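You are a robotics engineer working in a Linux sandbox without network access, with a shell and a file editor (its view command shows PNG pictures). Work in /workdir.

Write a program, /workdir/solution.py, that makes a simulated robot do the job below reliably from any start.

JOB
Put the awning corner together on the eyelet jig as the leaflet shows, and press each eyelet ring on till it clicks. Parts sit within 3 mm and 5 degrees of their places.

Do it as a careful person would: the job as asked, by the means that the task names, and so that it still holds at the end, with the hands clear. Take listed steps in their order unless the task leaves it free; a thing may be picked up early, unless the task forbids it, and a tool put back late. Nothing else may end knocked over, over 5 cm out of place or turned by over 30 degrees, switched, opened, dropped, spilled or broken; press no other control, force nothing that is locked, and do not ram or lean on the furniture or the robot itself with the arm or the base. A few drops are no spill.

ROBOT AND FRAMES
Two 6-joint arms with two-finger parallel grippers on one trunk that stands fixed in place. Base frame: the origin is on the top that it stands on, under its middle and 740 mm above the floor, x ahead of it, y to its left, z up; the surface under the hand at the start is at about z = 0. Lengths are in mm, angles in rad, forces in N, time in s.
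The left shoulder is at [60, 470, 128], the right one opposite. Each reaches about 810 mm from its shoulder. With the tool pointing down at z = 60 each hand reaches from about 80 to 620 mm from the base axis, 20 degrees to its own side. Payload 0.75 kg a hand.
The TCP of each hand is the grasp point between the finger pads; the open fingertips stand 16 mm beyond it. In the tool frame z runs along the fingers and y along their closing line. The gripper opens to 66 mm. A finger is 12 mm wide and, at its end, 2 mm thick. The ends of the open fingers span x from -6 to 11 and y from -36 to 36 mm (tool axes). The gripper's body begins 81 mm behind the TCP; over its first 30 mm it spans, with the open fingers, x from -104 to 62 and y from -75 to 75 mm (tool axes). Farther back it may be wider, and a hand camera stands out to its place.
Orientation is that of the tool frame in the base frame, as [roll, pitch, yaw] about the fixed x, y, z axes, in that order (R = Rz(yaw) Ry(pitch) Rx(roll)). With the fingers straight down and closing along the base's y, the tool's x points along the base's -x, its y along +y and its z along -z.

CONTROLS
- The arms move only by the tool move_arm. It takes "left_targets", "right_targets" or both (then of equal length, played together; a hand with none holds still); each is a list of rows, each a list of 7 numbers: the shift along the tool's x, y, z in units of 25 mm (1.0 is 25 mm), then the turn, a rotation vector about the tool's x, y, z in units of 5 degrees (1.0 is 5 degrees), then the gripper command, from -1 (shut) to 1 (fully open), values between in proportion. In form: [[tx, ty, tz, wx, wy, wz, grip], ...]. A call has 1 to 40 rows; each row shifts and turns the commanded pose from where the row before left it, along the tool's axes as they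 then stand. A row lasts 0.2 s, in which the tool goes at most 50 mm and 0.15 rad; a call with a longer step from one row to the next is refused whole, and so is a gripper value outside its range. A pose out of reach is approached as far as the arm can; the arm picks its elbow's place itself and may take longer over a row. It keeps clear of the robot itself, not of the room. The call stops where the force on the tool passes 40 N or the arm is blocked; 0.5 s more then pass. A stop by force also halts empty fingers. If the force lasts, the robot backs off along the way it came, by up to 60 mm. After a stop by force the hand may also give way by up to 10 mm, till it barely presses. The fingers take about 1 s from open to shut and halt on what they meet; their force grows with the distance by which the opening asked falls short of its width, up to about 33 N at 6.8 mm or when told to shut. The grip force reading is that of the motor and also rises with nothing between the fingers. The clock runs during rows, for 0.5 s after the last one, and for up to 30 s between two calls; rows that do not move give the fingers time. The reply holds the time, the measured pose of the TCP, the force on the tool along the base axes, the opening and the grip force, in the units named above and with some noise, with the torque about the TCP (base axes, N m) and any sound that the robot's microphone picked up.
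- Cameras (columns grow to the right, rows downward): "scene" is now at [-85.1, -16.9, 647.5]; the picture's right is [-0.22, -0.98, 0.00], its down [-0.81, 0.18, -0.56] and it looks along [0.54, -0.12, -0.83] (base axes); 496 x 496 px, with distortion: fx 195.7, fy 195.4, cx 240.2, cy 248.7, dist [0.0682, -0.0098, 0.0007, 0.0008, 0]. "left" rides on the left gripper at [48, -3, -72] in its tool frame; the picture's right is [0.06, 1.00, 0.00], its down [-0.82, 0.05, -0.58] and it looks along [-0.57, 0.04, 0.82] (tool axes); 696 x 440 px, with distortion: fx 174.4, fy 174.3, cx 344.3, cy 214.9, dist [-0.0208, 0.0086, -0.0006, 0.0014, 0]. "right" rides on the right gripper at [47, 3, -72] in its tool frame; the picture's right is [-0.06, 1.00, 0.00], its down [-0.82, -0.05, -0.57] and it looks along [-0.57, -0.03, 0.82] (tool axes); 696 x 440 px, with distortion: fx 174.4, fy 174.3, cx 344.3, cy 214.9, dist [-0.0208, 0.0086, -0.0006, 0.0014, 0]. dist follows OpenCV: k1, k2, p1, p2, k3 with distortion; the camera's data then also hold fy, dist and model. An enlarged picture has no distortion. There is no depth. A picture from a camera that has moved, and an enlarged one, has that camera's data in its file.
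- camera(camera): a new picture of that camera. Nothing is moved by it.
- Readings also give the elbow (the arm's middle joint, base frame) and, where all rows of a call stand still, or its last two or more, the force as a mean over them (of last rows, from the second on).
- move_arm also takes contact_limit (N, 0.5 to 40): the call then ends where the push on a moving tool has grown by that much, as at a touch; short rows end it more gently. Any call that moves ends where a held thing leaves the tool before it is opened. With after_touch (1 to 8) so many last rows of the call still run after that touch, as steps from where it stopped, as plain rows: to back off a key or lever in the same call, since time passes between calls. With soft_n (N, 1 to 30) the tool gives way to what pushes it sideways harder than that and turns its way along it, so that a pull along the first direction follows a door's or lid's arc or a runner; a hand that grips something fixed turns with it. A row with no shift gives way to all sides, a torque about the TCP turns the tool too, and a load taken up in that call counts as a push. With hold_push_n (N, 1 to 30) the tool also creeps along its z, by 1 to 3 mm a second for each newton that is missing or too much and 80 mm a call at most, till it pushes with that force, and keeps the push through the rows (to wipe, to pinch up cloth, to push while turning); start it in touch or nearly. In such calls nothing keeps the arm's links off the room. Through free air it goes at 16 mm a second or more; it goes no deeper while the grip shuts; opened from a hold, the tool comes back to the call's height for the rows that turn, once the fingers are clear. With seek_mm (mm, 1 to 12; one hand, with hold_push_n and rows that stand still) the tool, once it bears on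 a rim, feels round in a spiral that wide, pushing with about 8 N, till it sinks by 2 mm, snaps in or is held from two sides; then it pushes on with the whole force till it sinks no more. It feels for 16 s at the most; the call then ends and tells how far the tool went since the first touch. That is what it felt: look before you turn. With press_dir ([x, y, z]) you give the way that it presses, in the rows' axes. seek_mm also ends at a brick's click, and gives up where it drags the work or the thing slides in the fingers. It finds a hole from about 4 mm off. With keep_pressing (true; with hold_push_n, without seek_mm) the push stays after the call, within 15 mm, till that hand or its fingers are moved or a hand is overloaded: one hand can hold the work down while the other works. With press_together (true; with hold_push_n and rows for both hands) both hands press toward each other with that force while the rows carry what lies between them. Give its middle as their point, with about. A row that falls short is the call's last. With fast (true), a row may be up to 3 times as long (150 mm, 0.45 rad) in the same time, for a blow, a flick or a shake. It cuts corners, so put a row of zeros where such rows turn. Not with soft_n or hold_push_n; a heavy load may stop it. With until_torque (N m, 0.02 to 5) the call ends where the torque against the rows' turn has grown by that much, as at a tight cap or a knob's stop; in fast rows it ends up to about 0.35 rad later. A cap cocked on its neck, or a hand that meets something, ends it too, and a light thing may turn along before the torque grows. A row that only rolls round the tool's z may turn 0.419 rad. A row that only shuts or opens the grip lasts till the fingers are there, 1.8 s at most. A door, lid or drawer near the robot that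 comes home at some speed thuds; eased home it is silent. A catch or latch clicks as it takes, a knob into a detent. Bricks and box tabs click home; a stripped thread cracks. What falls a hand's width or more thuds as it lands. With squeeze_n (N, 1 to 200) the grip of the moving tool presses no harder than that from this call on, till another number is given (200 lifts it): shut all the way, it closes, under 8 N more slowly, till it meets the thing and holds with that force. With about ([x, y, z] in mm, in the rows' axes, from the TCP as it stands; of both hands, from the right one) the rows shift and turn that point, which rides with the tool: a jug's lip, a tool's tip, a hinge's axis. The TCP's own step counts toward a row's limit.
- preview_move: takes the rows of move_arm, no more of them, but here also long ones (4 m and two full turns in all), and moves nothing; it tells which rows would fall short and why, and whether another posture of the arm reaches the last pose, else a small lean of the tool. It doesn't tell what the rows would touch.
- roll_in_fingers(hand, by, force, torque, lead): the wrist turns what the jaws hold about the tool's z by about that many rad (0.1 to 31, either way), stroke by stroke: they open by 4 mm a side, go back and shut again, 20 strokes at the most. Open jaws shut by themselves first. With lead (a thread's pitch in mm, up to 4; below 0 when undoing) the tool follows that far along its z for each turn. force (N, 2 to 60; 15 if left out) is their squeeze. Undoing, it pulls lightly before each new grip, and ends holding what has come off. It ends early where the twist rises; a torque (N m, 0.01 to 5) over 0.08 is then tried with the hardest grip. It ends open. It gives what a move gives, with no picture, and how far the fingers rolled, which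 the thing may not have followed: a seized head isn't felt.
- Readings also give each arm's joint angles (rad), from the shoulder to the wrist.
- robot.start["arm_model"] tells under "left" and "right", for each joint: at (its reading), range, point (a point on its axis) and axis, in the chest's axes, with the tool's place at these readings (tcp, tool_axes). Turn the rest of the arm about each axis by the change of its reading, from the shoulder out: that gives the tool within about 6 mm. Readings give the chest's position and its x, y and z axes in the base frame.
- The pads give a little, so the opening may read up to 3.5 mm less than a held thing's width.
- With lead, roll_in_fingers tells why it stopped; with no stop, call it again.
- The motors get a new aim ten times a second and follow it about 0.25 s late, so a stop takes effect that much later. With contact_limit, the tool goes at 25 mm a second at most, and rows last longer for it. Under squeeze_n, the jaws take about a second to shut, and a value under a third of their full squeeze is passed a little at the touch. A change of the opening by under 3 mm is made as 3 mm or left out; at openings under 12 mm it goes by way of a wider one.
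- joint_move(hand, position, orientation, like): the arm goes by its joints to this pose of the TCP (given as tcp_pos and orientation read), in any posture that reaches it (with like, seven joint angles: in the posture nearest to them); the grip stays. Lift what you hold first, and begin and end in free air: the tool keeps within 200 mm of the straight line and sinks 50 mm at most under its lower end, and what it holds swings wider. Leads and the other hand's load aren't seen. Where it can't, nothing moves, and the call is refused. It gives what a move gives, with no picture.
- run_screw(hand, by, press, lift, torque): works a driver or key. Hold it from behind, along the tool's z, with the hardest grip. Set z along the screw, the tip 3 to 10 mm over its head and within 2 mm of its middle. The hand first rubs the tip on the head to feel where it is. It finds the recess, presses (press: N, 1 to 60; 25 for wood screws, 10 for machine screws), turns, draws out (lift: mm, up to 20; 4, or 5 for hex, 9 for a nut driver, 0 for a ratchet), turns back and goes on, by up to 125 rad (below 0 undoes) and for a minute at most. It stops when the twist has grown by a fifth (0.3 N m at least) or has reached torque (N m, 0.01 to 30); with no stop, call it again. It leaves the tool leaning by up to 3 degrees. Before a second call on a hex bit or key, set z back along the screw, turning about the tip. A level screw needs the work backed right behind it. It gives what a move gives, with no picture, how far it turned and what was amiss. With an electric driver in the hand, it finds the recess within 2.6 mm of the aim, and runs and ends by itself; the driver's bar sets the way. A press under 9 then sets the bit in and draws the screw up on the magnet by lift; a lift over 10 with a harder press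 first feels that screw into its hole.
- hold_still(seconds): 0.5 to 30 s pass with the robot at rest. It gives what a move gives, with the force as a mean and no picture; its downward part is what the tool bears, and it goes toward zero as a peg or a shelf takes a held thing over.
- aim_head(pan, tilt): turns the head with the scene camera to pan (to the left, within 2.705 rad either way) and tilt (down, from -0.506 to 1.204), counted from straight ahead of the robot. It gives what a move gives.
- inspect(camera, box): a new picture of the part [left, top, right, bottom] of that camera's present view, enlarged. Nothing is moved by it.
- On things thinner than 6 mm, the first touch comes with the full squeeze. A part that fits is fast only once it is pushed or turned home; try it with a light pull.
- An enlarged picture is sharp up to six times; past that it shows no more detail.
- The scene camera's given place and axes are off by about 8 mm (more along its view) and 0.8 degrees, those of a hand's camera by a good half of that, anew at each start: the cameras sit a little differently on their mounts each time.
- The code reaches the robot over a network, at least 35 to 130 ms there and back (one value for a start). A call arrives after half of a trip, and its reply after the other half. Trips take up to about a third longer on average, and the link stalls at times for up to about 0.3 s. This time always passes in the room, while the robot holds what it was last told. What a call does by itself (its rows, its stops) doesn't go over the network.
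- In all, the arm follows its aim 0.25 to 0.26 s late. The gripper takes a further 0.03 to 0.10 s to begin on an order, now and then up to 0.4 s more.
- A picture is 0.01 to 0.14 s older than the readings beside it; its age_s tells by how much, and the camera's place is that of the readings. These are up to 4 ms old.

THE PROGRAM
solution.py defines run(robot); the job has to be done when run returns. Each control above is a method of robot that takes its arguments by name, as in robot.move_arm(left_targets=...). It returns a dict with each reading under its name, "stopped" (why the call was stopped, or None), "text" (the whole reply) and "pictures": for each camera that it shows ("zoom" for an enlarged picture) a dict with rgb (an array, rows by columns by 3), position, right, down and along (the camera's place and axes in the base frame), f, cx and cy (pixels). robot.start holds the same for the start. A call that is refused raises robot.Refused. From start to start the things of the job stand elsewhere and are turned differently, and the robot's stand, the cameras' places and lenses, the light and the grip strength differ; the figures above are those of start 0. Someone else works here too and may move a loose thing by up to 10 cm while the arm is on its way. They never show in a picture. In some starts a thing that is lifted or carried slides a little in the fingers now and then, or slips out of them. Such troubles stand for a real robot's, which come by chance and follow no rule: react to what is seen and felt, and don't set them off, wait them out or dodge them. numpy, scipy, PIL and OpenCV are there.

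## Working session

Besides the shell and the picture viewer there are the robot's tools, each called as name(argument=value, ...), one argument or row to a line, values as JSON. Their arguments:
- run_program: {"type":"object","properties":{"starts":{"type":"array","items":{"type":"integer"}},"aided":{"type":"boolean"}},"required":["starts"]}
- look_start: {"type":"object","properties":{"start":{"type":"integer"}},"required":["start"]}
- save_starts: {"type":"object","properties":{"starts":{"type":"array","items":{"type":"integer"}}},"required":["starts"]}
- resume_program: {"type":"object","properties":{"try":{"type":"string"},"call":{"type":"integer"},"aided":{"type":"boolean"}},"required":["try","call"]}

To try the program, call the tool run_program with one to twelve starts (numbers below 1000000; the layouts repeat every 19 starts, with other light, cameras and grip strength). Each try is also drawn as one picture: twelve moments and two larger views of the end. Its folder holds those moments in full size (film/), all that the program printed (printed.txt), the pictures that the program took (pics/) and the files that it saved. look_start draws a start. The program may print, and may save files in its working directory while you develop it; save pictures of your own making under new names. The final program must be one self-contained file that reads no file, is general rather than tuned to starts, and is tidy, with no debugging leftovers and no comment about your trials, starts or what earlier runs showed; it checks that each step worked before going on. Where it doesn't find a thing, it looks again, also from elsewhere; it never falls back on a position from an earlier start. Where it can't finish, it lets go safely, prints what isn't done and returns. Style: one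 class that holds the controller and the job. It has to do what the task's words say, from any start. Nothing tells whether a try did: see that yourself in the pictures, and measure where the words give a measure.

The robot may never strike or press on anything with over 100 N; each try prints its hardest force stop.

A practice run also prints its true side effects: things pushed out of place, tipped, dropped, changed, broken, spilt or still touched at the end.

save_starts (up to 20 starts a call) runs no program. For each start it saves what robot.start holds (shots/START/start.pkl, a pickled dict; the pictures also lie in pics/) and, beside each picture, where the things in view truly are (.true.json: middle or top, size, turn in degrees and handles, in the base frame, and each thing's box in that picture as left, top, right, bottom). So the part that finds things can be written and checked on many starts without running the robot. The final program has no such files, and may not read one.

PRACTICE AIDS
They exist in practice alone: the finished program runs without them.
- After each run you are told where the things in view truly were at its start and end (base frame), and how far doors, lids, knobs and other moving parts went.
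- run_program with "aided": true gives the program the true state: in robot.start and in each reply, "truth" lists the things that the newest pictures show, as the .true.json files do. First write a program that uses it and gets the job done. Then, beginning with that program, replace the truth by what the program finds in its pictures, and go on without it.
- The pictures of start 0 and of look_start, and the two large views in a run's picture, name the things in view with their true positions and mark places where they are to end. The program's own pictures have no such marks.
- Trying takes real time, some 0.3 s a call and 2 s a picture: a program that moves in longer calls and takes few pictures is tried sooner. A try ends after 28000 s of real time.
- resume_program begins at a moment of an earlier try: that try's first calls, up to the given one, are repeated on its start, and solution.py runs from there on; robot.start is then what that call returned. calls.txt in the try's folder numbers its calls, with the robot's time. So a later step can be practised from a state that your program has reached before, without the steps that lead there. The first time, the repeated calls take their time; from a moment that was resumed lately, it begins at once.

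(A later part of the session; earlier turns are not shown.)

```bash
cd /workdir; sed -n 800,1180p dev/core.py
```

```text
            slope = np.array([misses(state + nudge) - miss for nudge in np.eye(27) * 1e-5]).T / 1e-5
            surprise, weight = miss + slope @ (prior - state), inv(slope @ self.doubt @ slope.T + noise)
            gain = self.doubt @ slope.T @ weight
            state = prior - gain @ surprise
        if surprise @ weight @ surprise > 60:
            return None
        self.doubt = self.doubt - gain @ slope @ self.doubt
        self.arms[0].error, self.arms[1].error = state[:12], state[12:24]
        self.jig = level([*state[24:26], 0], state[26])
        return self.true_pose(arm, view.joints) @ in_hand

    def sight_jig(self, arm, span=6):
        """The jig's pose as this hand now sees it, or None."""
        corners = rectangle(*(BOARD + np.array([-1, 1, -1, 1]) * (span + 4)))
        view = self.look(arm, apply(self.jig, np.c_[corners, [20] * 4]))
        step = max(2, span / 14)
        guess = self.search(view, self.jig_edges, self.jig, span, step, rises=np.linspace(-.4, .4, 5) * span,
                            yaws=np.linspace(-1, 1, 5) * span / 600)
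        spread = np.r_[[span / 2] * 3, [.015 + span / 900] * 3]
        fit = self.fit(view, self.jig_edges, guess, spread, (2 * step, 1.5 * step, step, 1.6, 1, .7, .7))
        return self.learn(view, fit) if fit.share > .55 and fit.count > 60 else None

    def calibrate_arm(self, arm):
        """Looks at the fingers and at the jig from several sides."""
        self.take_turn(arm)
        good, seen_fingers = 0, False
        for shift, height, yaw in ((0, 170, 0), (-20, 110, -50), (20, 110, 35), (0, 140, -20), (30, 180, 15)):
            middle = apply(self.jig, MIDDLE) + [10 + shift, 40 * arm.side, height]
            goal = level(middle, np.radians(yaw) * arm.side) @ pose(axes=DOWN)
            self.travel(arm, self.roomy(arm, goal), 110)
            seen_fingers = seen_fingers or self.calibrate_camera(arm)
            if seen_fingers and self.sight_jig(arm, (64, 30, 14)[good]) is not None:
                good += 1
            if good == 3:
                arm.calibrated = True
                return
        raise RuntimeError(f'the {arm.name} hand could not find its bearings')

    # ---------------------------------------------------------------- survey

    @staticmethod
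    def colour_map(views):
        """For each colour, where on the table it shows, seen from above."""
        grid = np.stack(np.meshgrid(MAP_X, MAP_Y, [10], indexing='ij'), -1)[:, :, 0]
        ratios, known = np.zeros(grid.shape, np.float32), np.zeros(grid.shape[:2], bool)
        for view in views:
            points = apply(inv(view.pose), grid)
            pixels = project(view, points)
            size = np.array(view.free.shape[::-1])
            seen = (points[..., 2] > 20) & ((pixels > 0) & (pixels < size - 1)).all(-1)
            seen &= sample(view.free, pixels) > 0
            colours = np.log(sample(view.image, pixels) + 8)
            middle = colours[seen & (np.abs(grid[..., 0] - 230) < 230) & (np.abs(grid[..., 1]) < 420)]
            blueness = middle[:, 2] - middle[:, 0]
            table = np.median(middle[blueness >= np.median(blueness)], 0)
            ratios[seen], known = colours[seen] - table, known | seen
        distances = []
        for colour in COLOURS.values():
            miss = ratios - np.float32(colour)
            grey = miss.mean(-1, keepdims=True)
            distances.append(((miss - grey) ** 2).sum(-1) + .2 * grey[..., 0] ** 2)
        nearest = np.argmin(distances, 0)
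        return {name: np.float32(known & (nearest == index)) for index, name in enumerate(COLOURS)}

    @staticmethod
    def match_shape(layer, distance, radius):
        """The score and pose of the best match of a shape, given by its signed distance."""
        small = cv2.resize(layer, None, fx=.5, fy=.5, interpolation=cv2.INTER_AREA)
        steps = np.arange(-(radius // 4), radius // 4 + 1) * 2 * CELL
        grid = np.stack(np.meshgrid(steps, steps, [0], indexing='ij'), -1)[:, :, 0]
        best = (-np.inf, None)
        for yaw in np.radians(np.arange(-180, 180, 4)):
            away = distance(grid @ turn([0, 0, yaw]))
            kernel = np.float32(away < 0) - np.float32((away > 0) & (away < 16))
            score = cv2.filter2D(small, -1, kernel / (away < 0).sum(), borderType=cv2.BORDER_CONSTANT)
            row, column = np.unravel_index(score.argmax(), score.shape)
            if score.max() > best[0]:
                best = (score.max(), level([MAP_X[2 * row] + 1, MAP_Y[2 * column] + 1, 0], yaw))
        return best

    @staticmethod
    def band(layer, inner, outer):
        """The mean of a layer over a ring around each place."""
        steps = np.arange(-(outer // CELL), outer // CELL + 1) * CELL
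        radius = np.hypot(*np.meshgrid(steps, steps))
        kernel = np.float32((radius >= inner) & (radius <= outer))
        return cv2.filter2D(layer, -1, kernel / kernel.sum(), borderType=cv2.BORDER_CONSTANT)

    def find_leaflet(self, layers):
        white = cv2.morphologyEx(np.uint8(layers['white']), cv2.MORPH_OPEN, np.ones((2, 2)))
        white[MAP_X < 250] = 0
        count, labels, stats, _ = cv2.connectedComponentsWithStats(white)
        central = np.abs(MAP_Y[stats[:, 0] + stats[:, 2] // 2]) < 380
        areas = np.r_[0, (stats[:, 4] * central)[1:]]
        if areas.max() < 800:
            return None
        rows, columns = np.nonzero(labels == areas.argmax())
        foot = np.percentile(MAP_X[rows], 2)
        ends = MAP_Y[columns[MAP_X[rows] < foot + 40]]
        return Record(foot=foot, low=ends.min(), high=ends.max())

    def on_table(self, points):
        """Whether places are clear of the robot's pole and of the leaflet."""
        free = norm(points[..., :2], axis=-1) > 62
        if self.leaflet:
            free &= box_distance(points, self.leaflet.foot, 900, self.leaflet.low - 15, self.leaflet.high + 15) > 3
        return free

    def credible(self, thing):
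        """Whether a part is still needed, and has not been sought there in vain twice."""
        return self.missing(thing.kind) and sum(norm(thing.pose[:2, 3] - place) < 20 for place in self.not_found) < 2

    def read_table(self, views):
        """Finds the jig, the leaflet and the loose parts in pictures of the table."""
        layers = self.colour_map(views)
        grid = np.stack(np.meshgrid(MAP_X, MAP_Y, [0], indexing='ij'), -1)[:, :, 0]
        eye = views[0].pose[:3, 3]

        def lowered(thing, height):
            place = eye + (thing[:3, 3] - eye) * (eye[2] - height) / (eye[2] - 10)
            return level([*place[:2], 0], yaw_of(thing))

        def wood(points):
            posts = norm(points[:, :, None] - POSTS, axis=-1).min(-1)
            return np.maximum(box_distance(points, *BOARD), 23 - posts)

        self.leaflet = self.leaflet or self.find_leaflet(layers)
        free = self.on_table(grid)
        if self.jig is None:
            score, jig = self.match_shape((layers['wood'] + layers['leather']) * free, wood, 232)
            if score < .6:
                return []
            self.jig = lowered(jig, BOARD_TOP)
        things = []
        for kind, half in HALF_WIDTH.items():
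            score, sheet = self.match_shape(layers[kind] * free, lambda points: corner_distance(points, half), 160)
            if score > .45:
                height = SEAT[kind] + 6 if self.over_jig(apply(sheet, MIDDLE)) else BATTEN
                things.append(part(kind, raised(lowered(sheet, height + SHEET), height)))
        on_jig = box_distance(apply(inv(self.jig), grid), *(BOARD + np.array([-4, 6, -4, 4]))) < 0
        free &= ~on_jig
        dark, white = layers['dark'] + .6 * layers['shade'], layers['white'] * free
        around = self.band(np.maximum(layers['table'] + layers['shade'], on_jig), 29, 38)
        scores = {'ring': self.band(dark, 14, 21) - self.band(layers['dark'], 0, 8) - self.band(dark, 28, 36)
                  - (self.band(layers['dark'], 14, 21) < .15),
                  'barrel': .75 * self.band(white, 12, 21) + .5 * self.band((1 - layers['table']) * free, 0, 16)
                  - (self.band(white, 0, 22) < .12) - 2 * (1 - around)}
        for kind, score in scores.items():
            score = score * free * (around > .6)
            while score.max() > .42:
                row, column = np.unravel_index(score.argmax(), score.shape)
                things.append(part(kind, lowered(pose(grid[row, column]), 5)))
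                score[norm(grid - grid[row, column], axis=-1) < 38] = 0
        return list(filter(self.credible, things))

    def survey(self):
        """Parks the hands and maps the table from the head."""
        for arm in self.arms:
            self.park(arm)
        if self.scene is None:
            self.call('aim_head', pan=0., tilt=1.15)
            self.scene = self.view_of(self.call('camera', camera='scene')['pictures']['scene'])
        views = []
        for side in (1, -1):
            corners = [[x, side * y, 0] for x, y in ((-70, -40), (-70, 400), (150, 620), (600, 620), (600, -40))]
            views.append(self.enlarge('scene', self.scene, apply(inv(self.scene.pose), corners)))
            if self.jig_from_head is not None:
                views[-1].pose = pose(apply(self.jig, MIDDLE) - self.jig_from_head) @ views[-1].pose
        known = self.jig is not None
        self.loose = self.read_table(views)
        if self.jig is not None and not known:
            self.jig_from_head = apply(self.jig, MIDDLE)

    def add_loose(self, thing):
        """Notes a part, unless it is known already; tells whether it is new."""
        new = all(thing.kind not in HALF_WIDTH and norm(other.pose[:2, 3] - thing.pose[:2, 3]) > 30
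                  for other in self.known(thing.kind))
        if new:
            self.loose.append(thing)
        return new

    def survey_closely(self):
        """Maps the table with each hand's camera, for what the head does not see."""
        for arm in self.arms:
            self.take_turn(arm)
            self.travel(arm, level([290, 130 * arm.side, 290], 0) @ leaning(-.15), 110)
            corners = [[x, y * arm.side, 0] for x in (20, 560) for y in (-250, 600)]
            for thing in self.read_table([self.look(arm, np.array(corners, float))]):
                self.add_loose(thing)

    def look_around(self, kind, spot):
        """Looks closely for a barrel or ring around a place, each hunt from another side."""
        arm = min(self.arms, key=lambda arm: norm(spot[:2] - arm.points[0, :2]))
        self.take_turn(arm)
        arm.grip = 1.
        yaw = (0, -.7, .5)[self.vain_hunts % 3] * arm.side
        hand = level([min(spot[0] + 25, self.jig[0, 3] + PITCH), spot[1], 135], yaw) @ pose(axes=DOWN)
        self.travel(arm, self.roomy(arm, hand), 110)
        thing = part(kind, level([*spot[:2], 0]))
        if self.sight_part(arm, thing, 75, anywhere=True) and not self.note_seated(thing):
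            if self.on_table(thing.pose[:3, 3]) and self.credible(thing) and self.add_loose(thing):
                self.lost = thing.pose[:3, 3]

    def hunt(self, kind):
        """Looks for a part that the head does not see: where it was lost, all over, and around the jig."""
        def found():
            return len(self.known(kind)) >= self.missing(kind)

        if kind not in HALF_WIDTH and self.lost is not None:
            self.look_around(kind, self.lost)
        if not found():
            self.survey_closely()
        centre = apply(self.jig, MIDDLE) if self.lost is None else self.lost
        spots = apply(self.jig, MIDDLE + [[x, y, 0] for x, y in product((-165, -55, 55, 165), repeat=2)])
        for spot in sorted(spots, key=lambda spot: norm(spot - centre))[:9 + 4 * self.vain_hunts]:
            if kind not in HALF_WIDTH and not found():
                self.look_around(kind, spot)
        self.vain_hunts = 0 if found() else self.vain_hunts + 1

    # ---------------------------------------------------------------- planning

    def missing(self, kind):
        return NEEDED[kind] - len(self.placed[kind])

    def known(self, kind):
        return [thing for thing in self.loose if thing.kind == kind]

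    def seat(self, kind, index=0):
        return self.jig @ pose(POSTS[index] + [0, 0, SEAT[kind]])

    def over_jig(self, point):
        return box_distance(apply(inv(self.jig), point), *BOARD) < 10

    def room_at(self, points, without=None):
        """How far points are from the jig and from the loose parts, where these are in the way."""
        local = apply(inv(self.jig), points)
        room = norm(local[..., None, :2] - POSTS[:, :2], axis=-1).min(-1) - RIM
        room = np.where(local[..., 2] < BOARD_TOP, box_distance(local, *BOARD), room)
        for batten in self.battens.values():
            room = np.minimum(room, corner_distance(apply(inv(batten), points), BATTEN_HALF_WIDTH))
        for thing in self.loose:
            if thing is not without:
                local = apply(inv(thing.pose), points)
                room = np.minimum(room, corner_distance(local, HALF_WIDTH[thing.kind])
                                  if thing.kind in HALF_WIDTH else norm(local[..., :2], axis=-1) - RIM)
        return room

    def awkwardness(self, arm, hand, thing=None):
        """The cost of a hand's pose: a twisted or stretched arm, want of room, and failures there."""
        if not (self.reaches(arm, hand) and self.reaches(arm, raised(hand, 35))):
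            return np.inf
        _, roll, stretch = self.posture(arm, hand)
        crowding = self.crowding(arm, hand)
        cost = roll ** 2 + (max(0, stretch - 530) / 25) ** 2 + (crowding if crowding < 70 else np.inf)
        cost += 8 * sum(other is arm and norm(failed[:3, 3] - hand[:3, 3]) < 25
                        and norm(failed[:3, :3] - hand[:3, :3]) < .6 for other, failed in self.failed)
        if thing is None:
            return cost + self.crowding(arm, raised(hand, 30) @ pose([-32, 0, 0]))
        half = OPENING[thing.kind] / 2 + 5
        tips = apply(hand, [[x, side * half, 0] for x in (-7, 9) for side in (1, -1)])
        return cost + max(0, 20 - self.room_at(tips, thing).min()) ** 2 / 12

    def round_grasp(self, arm, kind, place, lean, thing=None):
        """The cost of the best grasp of a barrel or ring, and the hand's pose in its frame."""
        outward = self.posture(arm, place @ pose(axes=DOWN))[0] - yaw_of(place)
        grasps = [level((0, 0, TIP_HEIGHT[kind] + 3), yaw) @ leaning(lean) @ pose([0, 0, 3 - 5 * np.tan(lean)])
                  for yaw in outward + np.radians(np.arange(0, 360, 12))]
        costs = [self.awkwardness(arm, place @ grasp, thing) for grasp in grasps]
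        return min(costs) + 10 * lean, grasps[np.argmin(costs)]

    def plan_fallen(self, thing):
        """The hand that takes a fallen part by its rim, and its pose in the level frame there."""
        pivot, options = thing.pose @ pivot_of(thing.kind, thing.lie), []
        for arm, yaw, lean in product(self.arms, range(0, 360, 15 if thing.lie == 180 else 180), (0, .3, -.3)):
            grasp = level((0, 0, 0), np.radians(yaw)) @ leaning(lean) @ pose([0, 0, 4])
            options.append((self.awkwardness(arm, pivot @ grasp, thing) + 10 * abs(lean), arm, grasp))
        return self.cheapest(options, thing)

    def turning_place(self, arm, grasp):
        """A free place where the hand can set a part down, and then lean far to both sides of it."""
        places = [level((x, y, 0), yaw) for x in range(90, 420, 30) for y in range(-450, 451, 30)
                  for yaw in np.radians(range(0, 360, 30))]
        swept = [[x, y, 0] for x in range(-120, 171, 29) for y in (-45, 0, 45)]
        points = np.array([apply(place, swept) for place in places])
        room = np.minimum(self.room_at(points), norm(points[..., :2] - arm.points[0, :2], axis=-1) - 130).min(1)
        away = np.array([norm(place[:2, 3] - [250, 250 * arm.side]) for place in places])
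        for index in np.argsort(away - 20 * np.minimum(room, 35)):
            hands = [places[index] @ hand for hand in (grasp, leaning(.85), leaning(-.85))]
            if all(self.reaches(arm, raised(hand, 70)) and self.crowding(arm, hand) < 3
                   and self.joints_for(arm, raised(hand, 70)) is not None for hand in hands):
                return places[index]
        raise RuntimeError('there is no room to turn a part over')

    def free_spot(self, arms, kind, yaw=0.):
        """A free place for a part on the table, which these hands reach."""
        spots = np.array([[x, y, 0] for x in range(90, 420, 12) for y in range(-300, 301, 12)], float)
        points = spots + apply(level((0, 0, 0), yaw), POSTS if kind in HALF_WIDTH else POSTS[:1])[:, None]
        room = np.minimum(self.room_at(points), norm(points[..., :2] - POLE, axis=-1) - 95).min(0)
        far = np.max([norm(spots[:, :2] - arm.points[0, :2], axis=1) for arm in arms], 0)
        return level(spots[np.argmin(np.maximum(far, 450) - 6 * np.minimum(room, 52))], yaw)

    def plan_round(self, kind):
        """Which hand takes which barrel or ring how, and to which post; a post of None means a handover."""
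        things = self.known(kind)[:self.missing(kind)]
        posts = [index for index in range(3) if index not in self.placed[kind]]
        ways = list(product(self.arms, LEANS))
        picks = [[self.round_grasp(arm, kind, thing.pose, lean, thing) for arm, lean in ways] for thing in things]
        puts = {index: [self.round_grasp(arm, kind, self.seat(kind, index), lean)[0] for arm, lean in ways]
                for index in posts}

        def route(thing, pick, index):
            length = norm(thing.pose[:2, 3] - self.seat(kind, index)[:2, 3]) / 100
            return min((Record(cost=cost + length + extra, arm=arm, thing=thing, grasp=grasp, lean=lean, index=post)
                        for (arm, lean), (cost, grasp), put in zip(ways, pick, puts[index])
                        for extra, post in ((put, index), (45, None))), key=lambda step: step.cost)

        plans = [[route(*step) for step in zip(things, picks, order)] for order in permutations(posts, len(things))]
        plan = min(plans, key=lambda steps: sum(min(step.cost, 1000) for step in steps))
        step = min(plan, key=lambda step: step.cost + 3 * step.arm.parked - 500 * self.over_jig(step.thing.pose[:3, 3]))
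        if step.cost == np.inf:
            raise RuntimeError(f'a {kind} is out of reach')
        return step

    def plan_sheet(self, thing):
        """The hand, and its pose in the sheet's frame, that serve both to take it and to lay it."""
        options = []
        for arm, leg, flip, lean in product(self.arms, (0, -np.pi / 2), (0, np.pi), np.radians(range(-24, 25, 8))):
            grasp = level((0, 0, 0), leg) @ level((SHEET_GRIP, 0, TIP_HEIGHT[thing.kind]), flip) @ leaning(lean)
            lay = self.seat(thing.kind) @ grasp
            cost = self.awkwardness(arm, thing.pose @ grasp, thing) + self.awkwardness(arm, lay)
            options.append((cost + 25 * abs(lean) + 3 * flip, arm, grasp))
        return self.cheapest(options, thing)

    @staticmethod
    def cheapest(options, thing):
        cost, arm, grasp = min(options, key=lambda option: option[0])
        if cost == np.inf:
            raise RuntimeError(f'the {thing.kind} is out of reach')
        return arm, grasp

    # ---------------------------------------------------------------- taking parts

    def locate(self, view, kind, guess, span, rises, tilts, lie=0, model=None):
        """The best fit of a part near a guess, starting from each of some tilts about its middle."""
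        sheet, model, step = kind in HALF_WIDTH, model or self.edges_of(kind, lie), np.clip(span / 16, 1, 3.5)
        middle, yaws, yaw_spread = np.eye(4), (0,), 1e-4
        if sheet:
            view, middle, yaw_spread = self.tinted(view, guess), pose([33, -33, 0]), .03
            yaws = np.linspace(-1, 1, 7) * span / 400 if span > 5 else yaws
        best = None
        for tilt in tilts:
            start = guess @ middle @ twist([0, 0, 0, *tilt, 0]) @ inv(middle)
            start = self.search(view, model, start, span, step, rises, yaws)
            fit = self.fit(view, model, start, [3, 3, 4, .07, .07, yaw_spread],
                           (2 * step if sheet else 1.5 * step, 1.5 * step, step, 1, .7, .7))
            fit.share *= fit.count >= 24 and (kind != 'ring' or self.is_black(view, fit.pose @ lying(kind, lie)))
            best = fit if best is None or fit.share > best.share else best
            if best.share > .8:
                break
        return best

    def locate_on_side(self, view, kind, guess, span, lie):
        """The best fit of a round part that rests on the table or the board at about this tilt."""
        model, rim, found = self.edges_of(kind, lie), lying(kind, lie), guess
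        for span, step in ((max(span, 16), 3.5), (24, 2)):
            found = self.search(view, model, level([*found[:2, 3], 0]), span, step, (0, BOARD_TOP),
                                np.radians(range(0, 360, 15)))
        faces = [found, found @ rim @ twist([0, 0, 2, 0, np.pi, 0]) @ inv(rim)][:1 + (kind == 'ring')]
        fit = max((self.fit(view, model, face, [4, 4, 4, .15, .2, .15], (3, 3, 2, 2, 1, 1)) for face in faces),
                  key=lambda fit: fit.share)
        fit.share = min(fit.share, fit.worst + .12) * (fit.count >= 44 and (fit.pose @ rim)[2, 3] > 9)
        fit.share *= kind != 'ring' or self.is_black(view, fit.pose @ rim)
        return fit

    @staticmethod
    def is_black(view, rim):
        """Whether a ring's face shows no leather or wood."""
        face = project(view, apply(inv(view.pose) @ rim, circle((0, 0), 17.5, 3, ANY)[:, :3]))
        red, _, blue = sample(view.image, face[None])[0].T + 8
        return np.percentile(red / blue, 65) < 1.7
```

```bash
cd /workdir; sed -n 1180,1575p dev/core.py
```

```text
    def fit_post(self, view, index, with_barrel):
        """The fit of a post, in a frame at the top of its pin."""
        def model(eye):
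            edges = self.post_edges(np.zeros(3), eye + [0, 0, PIN_TOP], with_barrel)
            edges[:, 2] -= PIN_TOP
            return edges

        guess = self.search(view, model, self.jig @ pose(POSTS[index] + [0, 0, PIN_TOP]), 5, .8)
        return self.fit(view, model, guess, [3, 3, .8, .003, .003, 1e-4], (1.2, 1, .7, .7))

    def is_bare(self, view, index):
        """Whether a post has no barrel on it; the two look much alike."""
        return 2 * self.fit_post(view, index, True).share - self.fit_post(view, index, False).share < .6

    def sight_part(self, arm, thing, span, anywhere=False):
        """Finds a loose part near where it is expected, and notes its pose; tells whether it is there."""
        sheet = thing.kind in HALF_WIDTH
        extent = rectangle(-28, 138, -138, 28) if sheet else rectangle(-RIM, RIM, -RIM, RIM)
        extent = extent + np.sign(extent) * (span + 4)
        view = self.look(arm, apply(thing.pose, [[*corner, z] for corner in extent for z in (0, 15)]))
        others = [other.pose for other in self.loose if anywhere and other.kind not in HALF_WIDTH]
        others += [self.seat(thing.kind, index) for index in range(0 if sheet else 3)
                   if index in self.placed[thing.kind] or thing.kind == 'barrel' and self.is_bare(view, index)]
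        for other in others:
            self.mask(view, apply(inv(view.pose) @ other, circle((0, 0), RIM + 5, 4, ANY)[:, :3]))
        rises = np.arange(0, 50, 8) if anywhere else np.linspace(-.4, .4, 5) * span
        angles = np.arange(8) * np.pi / 4
        tilts = [(0, 0)] + [*np.c_[np.cos(angles), np.sin(angles)] * (.15 if sheet else .3)] * (span > 10)
        fit = self.locate(view, thing.kind, thing.pose, span, rises, tilts)
        if thing.kind == 'ring' and fit.share < .8 and self.over_jig(thing.pose[:3, 3]):
            rim = self.locate(view, thing.kind, thing.pose, span, rises, tilts, model=self.ring_outline)
            fit = rim if self.place_of(part('ring', rim.pose)) is not None else fit
        enough = .5 if span < 6 or thing.lie % 180 else .6
        best, lie = max(fit.share, enough) + .08, 0
        lies = FALLEN.get(thing.kind, ()) if span > 5 and fit.share < .9 else ()
        for fallen in lies if thing.lie or fit.share < .75 else lies[:1]:
            other = (self.locate_on_side(view, thing.kind, thing.pose, span, fallen) if fallen % 180
                     else self.locate(view, thing.kind, thing.pose, span, rises, tilts[:1], fallen))
            if other.share > best:
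                fit, best, lie = other, other.share + .03, fallen
        if fit.share > enough:
            self.note_pose(thing, fit.pose, lie)
        return fit.share > enough

    @staticmethod
    def note_pose(thing, place, lie):
        """Notes a part's pose from a fit; which face of a ring on its side is which stays as it was taken."""
        if lie % 180:
            rim = place @ lying(thing.kind, lie)
            axis = rim[:3, 2] * (-1 if thing.kind == 'ring' and rim[:3, 2] @ thing.pose[:3, 0] > 0 else 1)
            lie = np.degrees(np.arccos(axis[2]))
            place = level(rim[:3, 3], np.arctan2(-axis[1], -axis[0])) @ inv(pivot_of(thing.kind, lie))
        thing.pose, thing.lie = place if tilt_of(place) > .04 else level(place[:3, 3], yaw_of(place)), lie

    def place_of(self, thing):
        """The index of the place in which a part sits, or None."""
        points = POSTS if thing.kind in HALF_WIDTH else POSTS[:1]
        for index in () if thing.lie else range(NEEDED[thing.kind]):
            off = apply(thing.pose, points) - apply(self.seat(thing.kind, index), points)
            if norm(off[:, :2], axis=1).max() < 4 and np.abs(off[:, 2]).max() < (6 if thing.kind == 'ring' else 4.5):
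                return index
        return None

    def note_seated(self, thing):
        """Counts a barrel or sheet as placed if it sits in its place."""
        index = self.place_of(thing)
        if index is None or thing.kind == 'ring':
            return False
        self.note_placed(thing, index)
        return True

    def note_placed(self, thing, index):
        self.placed[thing.kind].add(index)
        self.loose = [other for other in self.loose if other is not thing]

    def approach(self, arm, thing, grasp):
        """Looks at a part from ever nearer; tells whether the planned grasp still suits it."""
        first = planned = thing.pose
        self.take_turn(arm)
        self.tried = [(arm, planned @ grasp)]
        arm.grip = 2 * OPENING['ring' if thing.lie else thing.kind] / FULL_GAP - 1
        self.travel(arm, self.within_reach(arm, raised(planned @ grasp, 70)), 85)
        for span in (36, 8):
            planned, lie = thing.pose, thing.lie
            if not self.sight_part(arm, thing, span):
                self.not_found.append(first[:2, 3])
                raise RuntimeError(f'the {thing.kind} is not where it was')
            change = twist_of(inv(planned) @ thing.pose)
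            turned_over = thing.lie != lie and not (thing.lie % 180 and lie % 180)
            moved = norm(change[:3]) > 18 or norm(change[3:]) > (.15 if span > 8 and not lie else .4)
            if self.note_seated(thing) or turned_over or moved:
                return False
            if span > 8:
                self.move(arm, thing.pose @ pose([0, 0, 28]) @ grasp, rest=2)
        return True

    def take(self, arm, thing, grasp):
        """Picks a part up; grasp is the hand's pose in the part's frame."""
        kind, goal, over = thing.kind, thing.pose @ grasp, thing.pose @ pose([0, 0, 16]) @ grasp
        goal = raised(goal, max(0, -goal[2, 3]))
        self.move(arm, over, pace=12)
        self.settle(arm, over, across=1.8, height=3)
        short = self.descend(arm, goal, 6)
        if abs(short) > 1.1:
            self.descend(arm, goal, 6, beyond=np.clip(short, -2, 2))
        held = inv(self.true_pose(arm)) @ thing.pose
        if inv(held)[2, 3] > {'barrel': 11, 'ring': 5.5}.get(kind, 1.5):
            raise RuntimeError(f'the fingers do not get down beside the {kind}')
        self.set_fingers(arm, 0, squeeze_n=SQUEEZE[kind])
        held = inv(self.true_pose(arm)) @ thing.pose
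        held[1, 3] = inv(grasp)[1, 3]
        arm.held = Record(kind=kind, pose=held, source=thing.pose)
        self.loose = [other for other in self.loose if other is not thing]
        if kind in HALF_WIDTH:
            self.battens.setdefault(kind, thing.pose)
        self.check_hold(arm)
        self.rise(arm, 20, pace=10)
        self.check_hold(arm)

    def holds(self, arm):
        return -4.5 < self.gap(arm) - WIDTH[arm.held.kind] < 2.5

    def check_hold(self, arm):
        if not self.holds(arm):
            raise RuntimeError(f'the {arm.held.kind} is not in the fingers')

    def release(self, arm):
        kind, arm.held = arm.held.kind, None
        self.set_fingers(arm, OPENING[kind])
        self.rise(arm, 32)

    def sight_held(self, arm, also=np.zeros((0, 3))):
        """Measures how the part sits in the fingers; returns the picture with the part masked out."""
        self.check_hold(arm)
        kind = arm.held.kind
        sheet = kind in HALF_WIDTH
        shape = np.c_[corner_shape(HALF_WIDTH[kind]), np.zeros(6)] if sheet else circle((0, 0), RIM + 1.5, 0, ANY)[:, :3]
        view = self.look(arm, np.vstack([apply(self.true_pose(arm) @ arm.held.pose, shape * 1.2), also]))
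        hand = self.true_pose(arm, view.joints)
        tilts = [(0, 0), (.07, 0), (-.07, 0), (0, .07), (0, -.07)]
        fit = self.locate(view, kind, hand @ arm.held.pose, 5, np.arange(-6, 5, 2), tilts)
        if fit.share < .5:
            raise RuntimeError(f'the {kind} has shifted in the fingers')
        arm.held.pose = inv(hand) @ fit.pose
        for height in (0, RING_HEIGHT if kind == 'ring' else FLANGE):
            self.mask(view, apply(inv(view.pose) @ fit.pose, shape + [0, 0, height]))
        return view

    def carry(self, arm, place):
        """Brings the held part to a pose, passing above the posts."""
        hand = place @ inv(arm.held.pose)
        self.travel(arm, hand, hand[2, 3] - place[2, 3] + TUBE_TOP + 14, pace=24)
        self.check_hold(arm)

    def set_down(self, arm, place):
        self.carry(arm, raised(place, 18))
        self.descend(arm, place @ inv(arm.held.pose), 5, beyond=1)
        self.loose.insert(0, part(arm.held.kind, place))
        self.release(arm)

    def set_upright(self, thing):
        """Takes a fallen part by its rim, as it would a ring, to a free place and turns it there in strokes."""
        arm, grasp = self.plan_fallen(thing)
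        if not self.approach(arm, thing, pivot_of(thing.kind, thing.lie) @ grasp):
            return
        kind, pivot = thing.kind, pivot_of(thing.kind, thing.lie)
        self.loose = [other for other in self.loose if other is not thing]
        place = self.turning_place(arm, pivot @ grasp)
        self.take(arm, part('ring', thing.pose @ pivot), grasp)
        self.set_down(arm, place @ pivot)
        thing.pose, self.lost = place, place[:3, 3]
        if not self.sight_part(arm, thing, 28):
            raise RuntimeError(f'the {kind} is not where it was put')
        place = level(thing.pose[:3, 3], yaw_of(thing.pose))
        stops = [stop for stop in RIGHTING[kind] if stop < thing.lie + 15]
        for start, end in zip(stops, stops[1:]):
            swing = np.radians(start - end)
            rim, grasp = part('ring', place @ pivot_of(kind, start)), leaning(swing / 2) @ pose([0, 0, 4])
            self.travel(arm, raised(rim.pose @ grasp, 34), 55)
            self.take(arm, rim, grasp)
            self.set_down(arm, place @ pivot_of(kind, end) @ twist([0, 0, 0, 0, swing, 0]))
        self.survey()

    # ---------------------------------------------------------------- fitting parts

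    def thread(self, arm, seat):
        """Lowers the held part a little way over its posts, circling so that it finds them."""
        entry = raised(seat @ inv(arm.held.pose), ENTRY[arm.held.kind])
        self.move(arm, raised(entry, 14), raised(entry, 4.5), pace=10, rest=2)
        self.settle(arm, raised(entry, 4.5), height=2)
        here = self.true_pose(arm)
        path = self.path(arm, [raised(here, entry[2, 3] - here[2, 3])], 3)
        start, jacobian = path[-1], self.forward(arm, path[-1] + arm.error[:6])[1]
        yielding = jacobian[2] / STIFFNESS
        up = (np.linalg.solve(jacobian, np.eye(6)[2]) + yielding / (jacobian[2] @ yielding)) / 2
        for step, depth in enumerate(np.linspace(0, THREADING, 19)[1:]):
            aside = .5 * depth * np.array([np.cos(step * np.pi / 3), np.sin(step * np.pi / 3), 0])
            path.append(start - depth * up + np.r_[0, 0, 0, np.linalg.solve(jacobian[[0, 1, 5], 3:], aside)])
        self.follow(arm, path + [start - THREADING * up], rest=2)
        self.check_hold(arm)

    def above_seat(self, arm, seat):
        """How far the held part's highest hole is above its seat."""
        holes = POSTS if arm.held.kind in HALF_WIDTH else POSTS[:1]
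        return apply(inv(seat) @ self.true_pose(arm) @ arm.held.pose, holes)[:, 2].max()

    def aim_round(self, arm, index, lean):
        """Sees the held part and its post in one picture; returns the pose that seats the part."""
        kind, seat = arm.held.kind, self.seat(arm.held.kind, index)
        planned = seat @ self.round_grasp(arm, kind, seat, lean)[1]
        self.tried = [(arm, planned)]

        def upright(place):
            return level(place, yaw_of(planned @ arm.held.pose))

        hand = raised(upright(seat[:3, 3]), ENTRY[kind] + 20) @ inv(arm.held.pose)
        aside = pose(-np.r_[hand[:2, 0], 0] * (32 - 60 * np.sin(lean))) @ hand
        if not self.reaches(arm, aside):
            aside = raised(hand, 4) @ twist([-36, 0, 0, 0, -.15, 0])
        self.carry(arm, aside @ arm.held.pose)
        view = self.sight_held(arm, apply(seat, np.c_[rectangle(-28, 28, -28, 28), np.full(4, 6)]))
        post = self.fit_post(view, index, with_barrel=kind == 'ring')
        if post.share < .45:
            raise RuntimeError('a post is not to be seen')
        return upright(apply(post.pose, [0, 0, SEAT[kind] - PIN_TOP]))

    def press(self, arm, forces):
        """Pushes straight down, ever harder, till a click is heard; then eases off."""
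        clicks = self.clicks
        for force in forces:
            joints = self.joints(arm)
            sag, play = self.hang(arm, joints)
            push = self.forward(arm, joints + arm.error[:6])[1][2] * -force / STIFFNESS
            goal = joints + sag + push + np.clip(push, -play, play)
            clicked = self.clicks > clicks
            if not self.send(arm, np.linspace(arm.command, goal, 4)[1:], rest=2) or clicked:
                break
            if self.reading[arm.name + '_contact_force'][2] > 35:
                break
        self.send(arm, np.linspace(arm.command, self.joints(arm) + sag, 5)[1:], rest=1)

    def press_from_above(self, arm, ring, index):
        """Presses a ring that lies on its barrel home with both fingertips."""
        clicks, hand = self.clicks, self.true_pose(arm)
        lowest = apply(hand, [np.clip(-50 * hand[2, 0], -5, 5), 0, 0])
        top = pose(apply(ring.pose, [0, 0, RING_HEIGHT]) - lowest) @ hand
        self.set_fingers(arm, 32)
        self.move(arm, raised(top, 5), pace=10, rest=2)
        self.settle(arm, raised(top, 5), height=2)
        self.descend(arm, top, 3, beyond=3)
        self.press(arm, range(16, 38, 4))
        self.rise(arm, 30)
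        if self.clicks == clicks:
            raise RuntimeError('the ring does not click')
        self.note_placed(ring, index)

    def place_round(self, kind):
        for thing in self.known(kind):
            if thing.lie:
                return self.set_upright(thing)
        step = self.plan_round(kind)
        arm, thing, index = step.arm, step.thing, step.index
        if not self.approach(arm, thing, step.grasp):
            return
        if self.place_of(thing) is not None:
            return self.press_from_above(arm, thing, self.place_of(thing))
        self.take(arm, thing, step.grasp)
        if index is None:
            spot = self.free_spot(self.arms, kind)
            hand = spot @ self.round_grasp(arm, kind, spot, step.lean, thing)[1]
            return self.set_down(arm, level(spot[:3, 3], yaw_of(hand @ arm.held.pose)))
        clicks = self.clicks
        for miss in PECKS:
            seat = self.aim_round(arm, index, step.lean)
            self.thread(arm, pose([*miss, 0]) @ seat)
            self.press(arm, [10])
            if self.above_seat(arm, seat) < ENTRY[kind] - 3.5:
                break
        else:
            raise RuntimeError(f'the {kind} does not go onto its post')
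        if kind == 'ring' and self.clicks == clicks:
            self.press(arm, range(16, 32, 4))
        self.release(arm)
        thing.pose = seat
        if not self.sight_part(arm, thing, 5) or self.place_of(thing) != index:
            self.lost = seat[:3, 3]
            if kind == 'barrel' or self.clicks == clicks:
                raise RuntimeError(f'the {kind} does not sit on its post')
        if kind == 'ring' and self.clicks == clicks:
            return self.press_from_above(arm, thing, index)
        self.note_placed(thing, index)

    def place_sheet(self, kind):
        thing = self.known(kind)[0]
        arm, grasp = self.plan_sheet(thing)
        seat = self.seat(kind)
        if not self.over_jig(apply(thing.pose, MIDDLE)):
            self.take_turn(arm)
            arm.grip = 1.
            self.travel(arm, raised(seat @ grasp, 34), 85)
            jig = self.sight_jig(arm)
            seat = self.seat(kind) if jig is None else jig @ pose([0, 0, SEAT[kind]])
        if not self.approach(arm, thing, grasp):
            return
        self.take(arm, thing, grasp)
        self.tried = [(arm, seat @ grasp)]
        for miss in PECKS:
            self.carry(arm, raised(seat, ENTRY[kind] + 18))
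            self.sight_held(arm)
            self.thread(arm, pose([*miss, 0]) @ seat)
            self.sight_held(arm)
            if self.above_seat(arm, seat) < ENTRY[kind] - 2:
                break
        else:
            raise RuntimeError(f'the {kind} does not go over the barrels')
        if kind == 'canvas':
            self.descend(arm, seat @ inv(arm.held.pose), 3, beyond=1)
        self.release(arm)
        thing.pose = seat
        if not (self.sight_part(arm, thing, 5) and self.note_seated(thing)):
            raise RuntimeError(f'the {kind} does not lie flat')

    # ---------------------------------------------------------------- the job

    def let_go(self, arm):
        """Puts back what the hand holds, failing that on a free place; or notes where it was lost."""
        if arm.held and self.holds(arm):
            kind, place, arm.held.source = arm.held.kind, arm.held.source, None
            if place is None or kind not in HALF_WIDTH and self.over_jig(place[:3, 3]):
                place = self.free_spot([arm], kind, yaw_of(self.true_pose(arm) @ arm.held.pose))
            self.set_down(arm, place)
        elif arm.held:
            self.lost = self.true_pose(arm)[:3, 3]
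            self.release(arm)

    def advance(self):
        """Does the next thing that the job needs."""
        if self.jig is None:
            self.survey_closely()
            if self.jig is None:
                raise RuntimeError('the jig is not to be seen')
        for arm in self.arms:
            if not arm.calibrated:
                self.calibrate_arm(arm)
                if all(arm.calibrated for arm in self.arms):
                    self.leaflet = None
                    self.survey()
                return
        kind = next(kind for kind in NEEDED if self.missing(kind))
        if len(self.known(kind)) < (1 if self.vain_hunts else self.missing(kind)):
            self.hunt(kind)
        if self.known(kind):
            (self.place_sheet if kind in HALF_WIDTH else self.place_round)(kind)
        elif self.missing(kind):
            raise RuntimeError(f'no {kind} in sight')

    def work(self, upset=True):
        setbacks = 0
        for _ in range(70):
            if setbacks > MOST_SETBACKS or self.vain_hunts >= MOST_HUNTS or not any(map(self.missing, NEEDED)):
                break
            try:
                if upset:
                    for arm in self.arms:
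                        self.let_go(arm)
                    self.survey()
                upset, self.tried = False, []
                self.advance()
            except (RuntimeError, self.robot.Refused) as setback:
                print(f'Setback: {setback}.')
                self.failed += self.tried
                setbacks, upset = setbacks + 1, True

    def run(self):
        for arm in self.arms:
            self.anchor(arm)
        self.work()
        self.finish()

    def finish(self):
        for arm in self.arms * 3:
            try:
                self.let_go(arm)
                self.park(arm)
            except (RuntimeError, self.robot.Refused) as setback:
                print(f'Setback in clearing away: {setback}.')
        undone = [f'{self.missing(kind)} {kind}' for kind in NEEDED if self.missing(kind)]
        print('Not fitted: ' + ', '.join(undone) + '.' if undone else 'The awning corner is together.')


def run(robot):
    AwningCorner(robot).run()
```

```bash
cd /workdir; ls runs/033_start67 | head -20; grep -n -i "stop" runs/033_start67/trace.txt | head; grep -n -i "stop" runs/033_start67/calls.txt | head; cat runs/033_start67/printed.txt | tail -30; cat dev/dbg.py | head -120
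```

```text
calls.txt
film
film.png
fit001.jpg
fit002.jpg
fit003.jpg
fit004.jpg
fit005.jpg
fit006.jpg
fit007.jpg
fit008.jpg
fit009.jpg
fit010.jpg
fit011.jpg
fit012.jpg
fit013.jpg
fit014.jpg
fit015.jpg
fit016.jpg
fit017.jpg
334:[420 t707.5]    TEXT move_arm ['stops so far: 1, the hardest at 49 N', 'stopped in row 4 (right hand): the force on the tool passed its limit at 49 N (the readings are from after the stop); the commanded pose is now the measured one'] send
335:[420 t707.5] PRINT Setback: the right arm was stopped.
336:[421 t708.5]    TEXT move_arm ['stops so far: 1, the hardest at 49 N'] send
337:[422 t709.3]    TEXT joint_move ['stops so far: 1, the hardest at 49 N'] travel
339:[423 t717.6]    TEXT move_arm ['stops so far: 1, the hardest at 49 N'] send
343:[426 t721.0]    TEXT move_arm ['stops so far: 1, the hardest at 49 N'] send
352:[428 t727.7]    TEXT move_arm ['stops so far: 1, the hardest at 49 N'] send
358:[430 t731.8]    TEXT move_arm ['stops so far: 1, the hardest at 49 N'] send
364:[432 t734.4]    TEXT move_arm ['stops so far: 1, the hardest at 49 N'] send
365:[433 t735.6]    TEXT move_arm ['stops so far: 1, the hardest at 49 N'] send
[38] Setback: DROP barrel [  -2. -137.].
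[44] hunt barrel
[78] Setback: DROP barrel [ 13. -28.].
[84] hunt barrel
[118] Setback: DROP barrel [161.  39.].
[158] Setback: DROP canvas [-77. 310.].
[200] Setback: DROP leather [  4. -30.].
[237] Setback: DROP ring [ -18. -165.].
[278] Setback: DROP ring [-33.  -6.].
[286] set upright ring 180
[365] Setback: DROP ring [ 158. -145.].
[373] set upright ring 180
[377] set upright ring 180
[381] set upright ring 180
[420] Setback: the right arm was stopped.
[425] hunt ring
[427] set upright ring 90
[461] set upright ring 180
[531] The awning corner is together.
[531] cpu 79


import pickle, traceback, sys, zlib, base64, time as _time
np.set_printoptions(precision=2, suppress=True, linewidth=220)
_B = AwningCorner
_print = print
def print(*a):
    if AwningCorner.me: AwningCorner.me.p('PRINT', *a)
    _print(f'[{AwningCorner.me.n}]', *a)
class AwningCorner(_B):
    n = 0; nf = 0; log = []; fits = []; out = []; me = None; kind = None; states = {}; verbose = 0; mute = 0
    def p(self, *a):
        self.out.append(f"[{self.n} t{self.reading['time_s']}] " + ' '.join(str(x) for x in a))
    def call(self, control, **k):
        self.n += 1
        r = _B.call(self, control, **k)
        self.log.append((self.n, control, k, {a: b for a, b in r.items() if a != 'pictures'}, [None if a.command is None else a.command.copy() for a in self.arms]))
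        known = ('left_', 'right_', 'chest', 'head pan', 'time_s', 'left joints', 'right joints')
        extra = [l for l in r['text'].split('\n') if not l.startswith(known)]
        if extra and control not in ('inspect', 'camera'): self.p('   TEXT', control, extra, sys._getframe(2).f_code.co_name)
        return r
    def state(self, arm):
        H = self.true_pose(arm)
        return f"{arm.name} at {H[:3,3]} tilt {np.degrees(H[:2,2])} F {self.reading[arm.name+'_contact_force']} gap {self.gap(arm)} {self.reading[arm.name+'_gripper_force']}"
    def settle(self, arm, goal, **k):
        n = self.n; a = goal[:3,3] - self.true_pose(arm)[:3,3]; _B.settle(self, arm, goal, **k); H = self.true_pose(arm)
        self.p('  settle', self.n - n, 'from', a, 'to', goal[:3,3] - H[:3,3], np.degrees(turn_of(goal @ inv(H))), 'bias', (arm.bias*1000).round())
    def record(self, view, model, guess, r, who):
        self.nf += 1
        self.p(f' fit{self.nf}', who, f'share {r.share:.2f} n {r.count}', 'at', r.pose[:3,3], 'tilt', np.degrees(r.pose[:2,2]), 'yaw', round(np.degrees(yaw_of(r.pose)),2), 'd', r.pose[:3,3]-guess[:3,3])
        im = view.rgb[..., ::-1].copy(); im[view.free == 0] = im[view.free == 0] * .7 + np.array([60, 0, 0])
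        e, px, nn, sc = self.visible(view, model, r.pose)
        if len(e):
            off, st = self.nearest_edges(view, e, px, nn, max(2.5, .7*np.median(sc)))
            for q, o, s in zip(px, off, st):
                cv2.circle(im, tuple(np.round(q*16).astype(int).tolist()), 16, (0,220,0) if abs(o) < .35*max(2.5, .7*np.median(sc)) and s > .015 else (0,0,255), -1, cv2.LINE_AA, 4)
        cv2.imwrite(f'fit{self.nf:03d}.jpg', im, [1, 90])
        self.fits.append(dict(n=self.n, nf=self.nf, who=who, jpg=cv2.imencode('.png', view.rgb)[1], f=view.f, centre=view.centre, pose=view.pose.copy(), free=cv2.imencode('.png', view.free)[1], guess=guess, fit=r.pose, share=r.share, placed={k: set(v) for k, v in self.placed.items()}, kind=self.kind, jig=self.jig, hand=self.true_pose(view.arm, view.joints)))
    def fit(self, view, model, guess, spread, *a, **k):
        r = _B.fit(self, view, model, guess, spread, *a, **k)
        if not self.mute: self.record(view, model, guess, r, sys._getframe(1).f_code.co_name)
        return r
    def locate(self, view, kind, guess, *a, **k):
        self.mute = 1; self.kind = kind
        try: r = _B.locate(self, view, kind, guess, *a, **k)
        finally: self.mute = 0
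        self.record(self.tinted(view, guess) if kind in HALF_WIDTH else view, k.get('model') or self.edges_of(kind, *a[3:]), guess, r, sys._getframe(1).f_code.co_name + ':' + kind + ''.join(map(str, a[3:])) + 'O' * ('model' in k))
        return r
    def locate_on_side(self, view, kind, guess, span, lie):
        self.mute = 1; self.kind = kind
        try: r = _B.locate_on_side(self, view, kind, guess, span, lie)
        finally: self.mute = 0
        self.record(view, self.edges_of(kind, lie), guess, r, 'side:' + kind + str(lie))
        return r
    def is_bare(self, view, index):
        self.mute = 1
        a, b = self.fit_post(view, index, False), self.fit_post(view, index, True); r = _B.is_bare(self, view, index); self.mute = 0
        if b.share > .6 or not r: self.p('  bare?', index, r, f'{a.share:.2f} {b.share:.2f} n {b.count} score {2*b.share-a.share:.2f}')
        return r
    def learn(self, view, fit):
        r = _B.learn(self, view, fit)
        if r is None: self.p('  learn REJECTED'); return r
        res = twist_of(inv(self.jig) @ r)
        self.p('  learn', 'res', res[:3], np.degrees(res[3:]), 'dq', np.degrees(view.arm.error[:6]).round(1), 'jig', self.jig[:2,3])
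        return r
    def calibrate_camera(self, arm):
        r = _B.calibrate_camera(self, arm); self.p('  mount', twist_of(arm.mount)[:3], np.degrees(twist_of(arm.mount)[3:])); return r
    def listing(self): return [(t.kind[0], *t.pose[:3,3].round().astype(int).tolist()) + (round(t.lie),) * int(t.lie > 0) for t in self.loose]
    def survey(self, *a):
        _B.survey(self, *a); self.p('SURVEY', None if self.jig is None else self.jig[:2,3], self.leaflet and [int(x) for x in vars(self.leaflet).values()], self.listing())
    def survey_closely(self, *a):
        _B.survey_closely(self, *a); self.p('CLOSE SURVEY', self.listing())
    def hunt(self, kind):
        print('hunt', kind); _B.hunt(self, kind); self.p('HUNTED', self.listing())
    def approach(self, arm, thing, grasp):
        H = thing.pose @ grasp
        self.p('APPROACH', thing.kind, arm.name, thing.pose[:3,3], 'yaw', round(np.degrees(yaw_of(H @ pose(axes=DOWN)))), 'lean', np.degrees(H[:2,2]).round(), 'posture', np.array(self.posture(arm, H)), 'crowd', round(self.crowding(arm, H),1))
        return _B.approach(self, arm, thing, grasp)
    def route(self, arm, a, b):
        t = _time.process_time(); w = _B.route(self, arm, a, b)
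        c = lambda w: max(self.crowding(arm, h) for leg in zip(w, w[1:]) for h in self.sweep(arm, *leg))
        if len(w) > 2 or c(w) > 10: self.p('  ROUTE', [h[:3,3].round().tolist() for h in w], 'straight', round(c([a,b]),1), 'now', round(c(w),1), 'ends', round(self.crowding(arm,a),1), round(self.crowding(arm,b),1), 'cpu', round(_time.process_time()-t,2))
        return w
    def set_upright(self, thing):
        print('set upright', thing.kind, round(thing.lie)); return _B.set_upright(self, thing)
    def take(self, arm, thing, grasp):
        _B.take(self, arm, thing, grasp); self.p('  took', self.state(arm), 'tips in part', inv(arm.held.pose)[:3,3])
    def sight_held(self, arm, *x):
        a = arm.held.pose.copy(); r = _B.sight_held(self, arm, *x); d = twist_of(inv(a) @ arm.held.pose)
        self.p('  held', inv(arm.held.pose)[:3,3], 'change', d[:3], np.degrees(d[3:])); return r
    def thread(self, arm, seat):
        _B.thread(self, arm, seat); self.p('LOWER', arm.held.kind, 'short', round(self.above_seat(arm, seat) - ENTRY[arm.held.kind] + THREADING,2), 'side', (self.true_pose(arm) @ arm.held.pose)[:2,3]-seat[:2,3], self.state(arm))
    def above_seat(self, arm, seat):
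        r = _B.above_seat(self, arm, seat)
        if sys._getframe(1).f_code.co_name != 'thread': self.p('  above seat', round(r,1))
        return r
    def set_down(self, arm, place):
        self.p('set down', arm.held.kind, place[:3,3].round()); return _B.set_down(self, arm, place)
    def release(self, arm):
        self.p('  release', self.state(arm), 'part', (self.true_pose(arm) @ arm.held.pose)[:3,3]); return _B.release(self, arm)
    def send(self, arm, commands, rest=0, **o):
        r = _B.send(self, arm, commands, rest, **o)
        if self.verbose: self.p('     press', self.state(arm))
        return r
    def checkpoint(self):
        st = {k: v for k, v in vars(self).items() if k != 'robot'}
        st['reading'] = {k: v for k, v in st['reading'].items() if k != 'pictures'}
        st = pickle.loads(pickle.dumps(st))
        for v in [a.lens for a in st['arms']] + [st['scene']]:
            v.rgb = v.rgb * 0; v.image = None
        self.states[self.n] = zlib.compress(pickle.dumps(st)); self.p('CHECKPOINT', self.n)
    def advance(self):
        self.checkpoint(); return _B.advance(self)
    def press(self, arm, *a, **k):
        self.verbose = 1; r = _B.press(self, arm, *a, **k); self.verbose = 0; return r
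    def press_from_above(self, *a):
        print('press from above'); return _B.press_from_above(self, *a)

def run(robot):
    t = _time.process_time()
```

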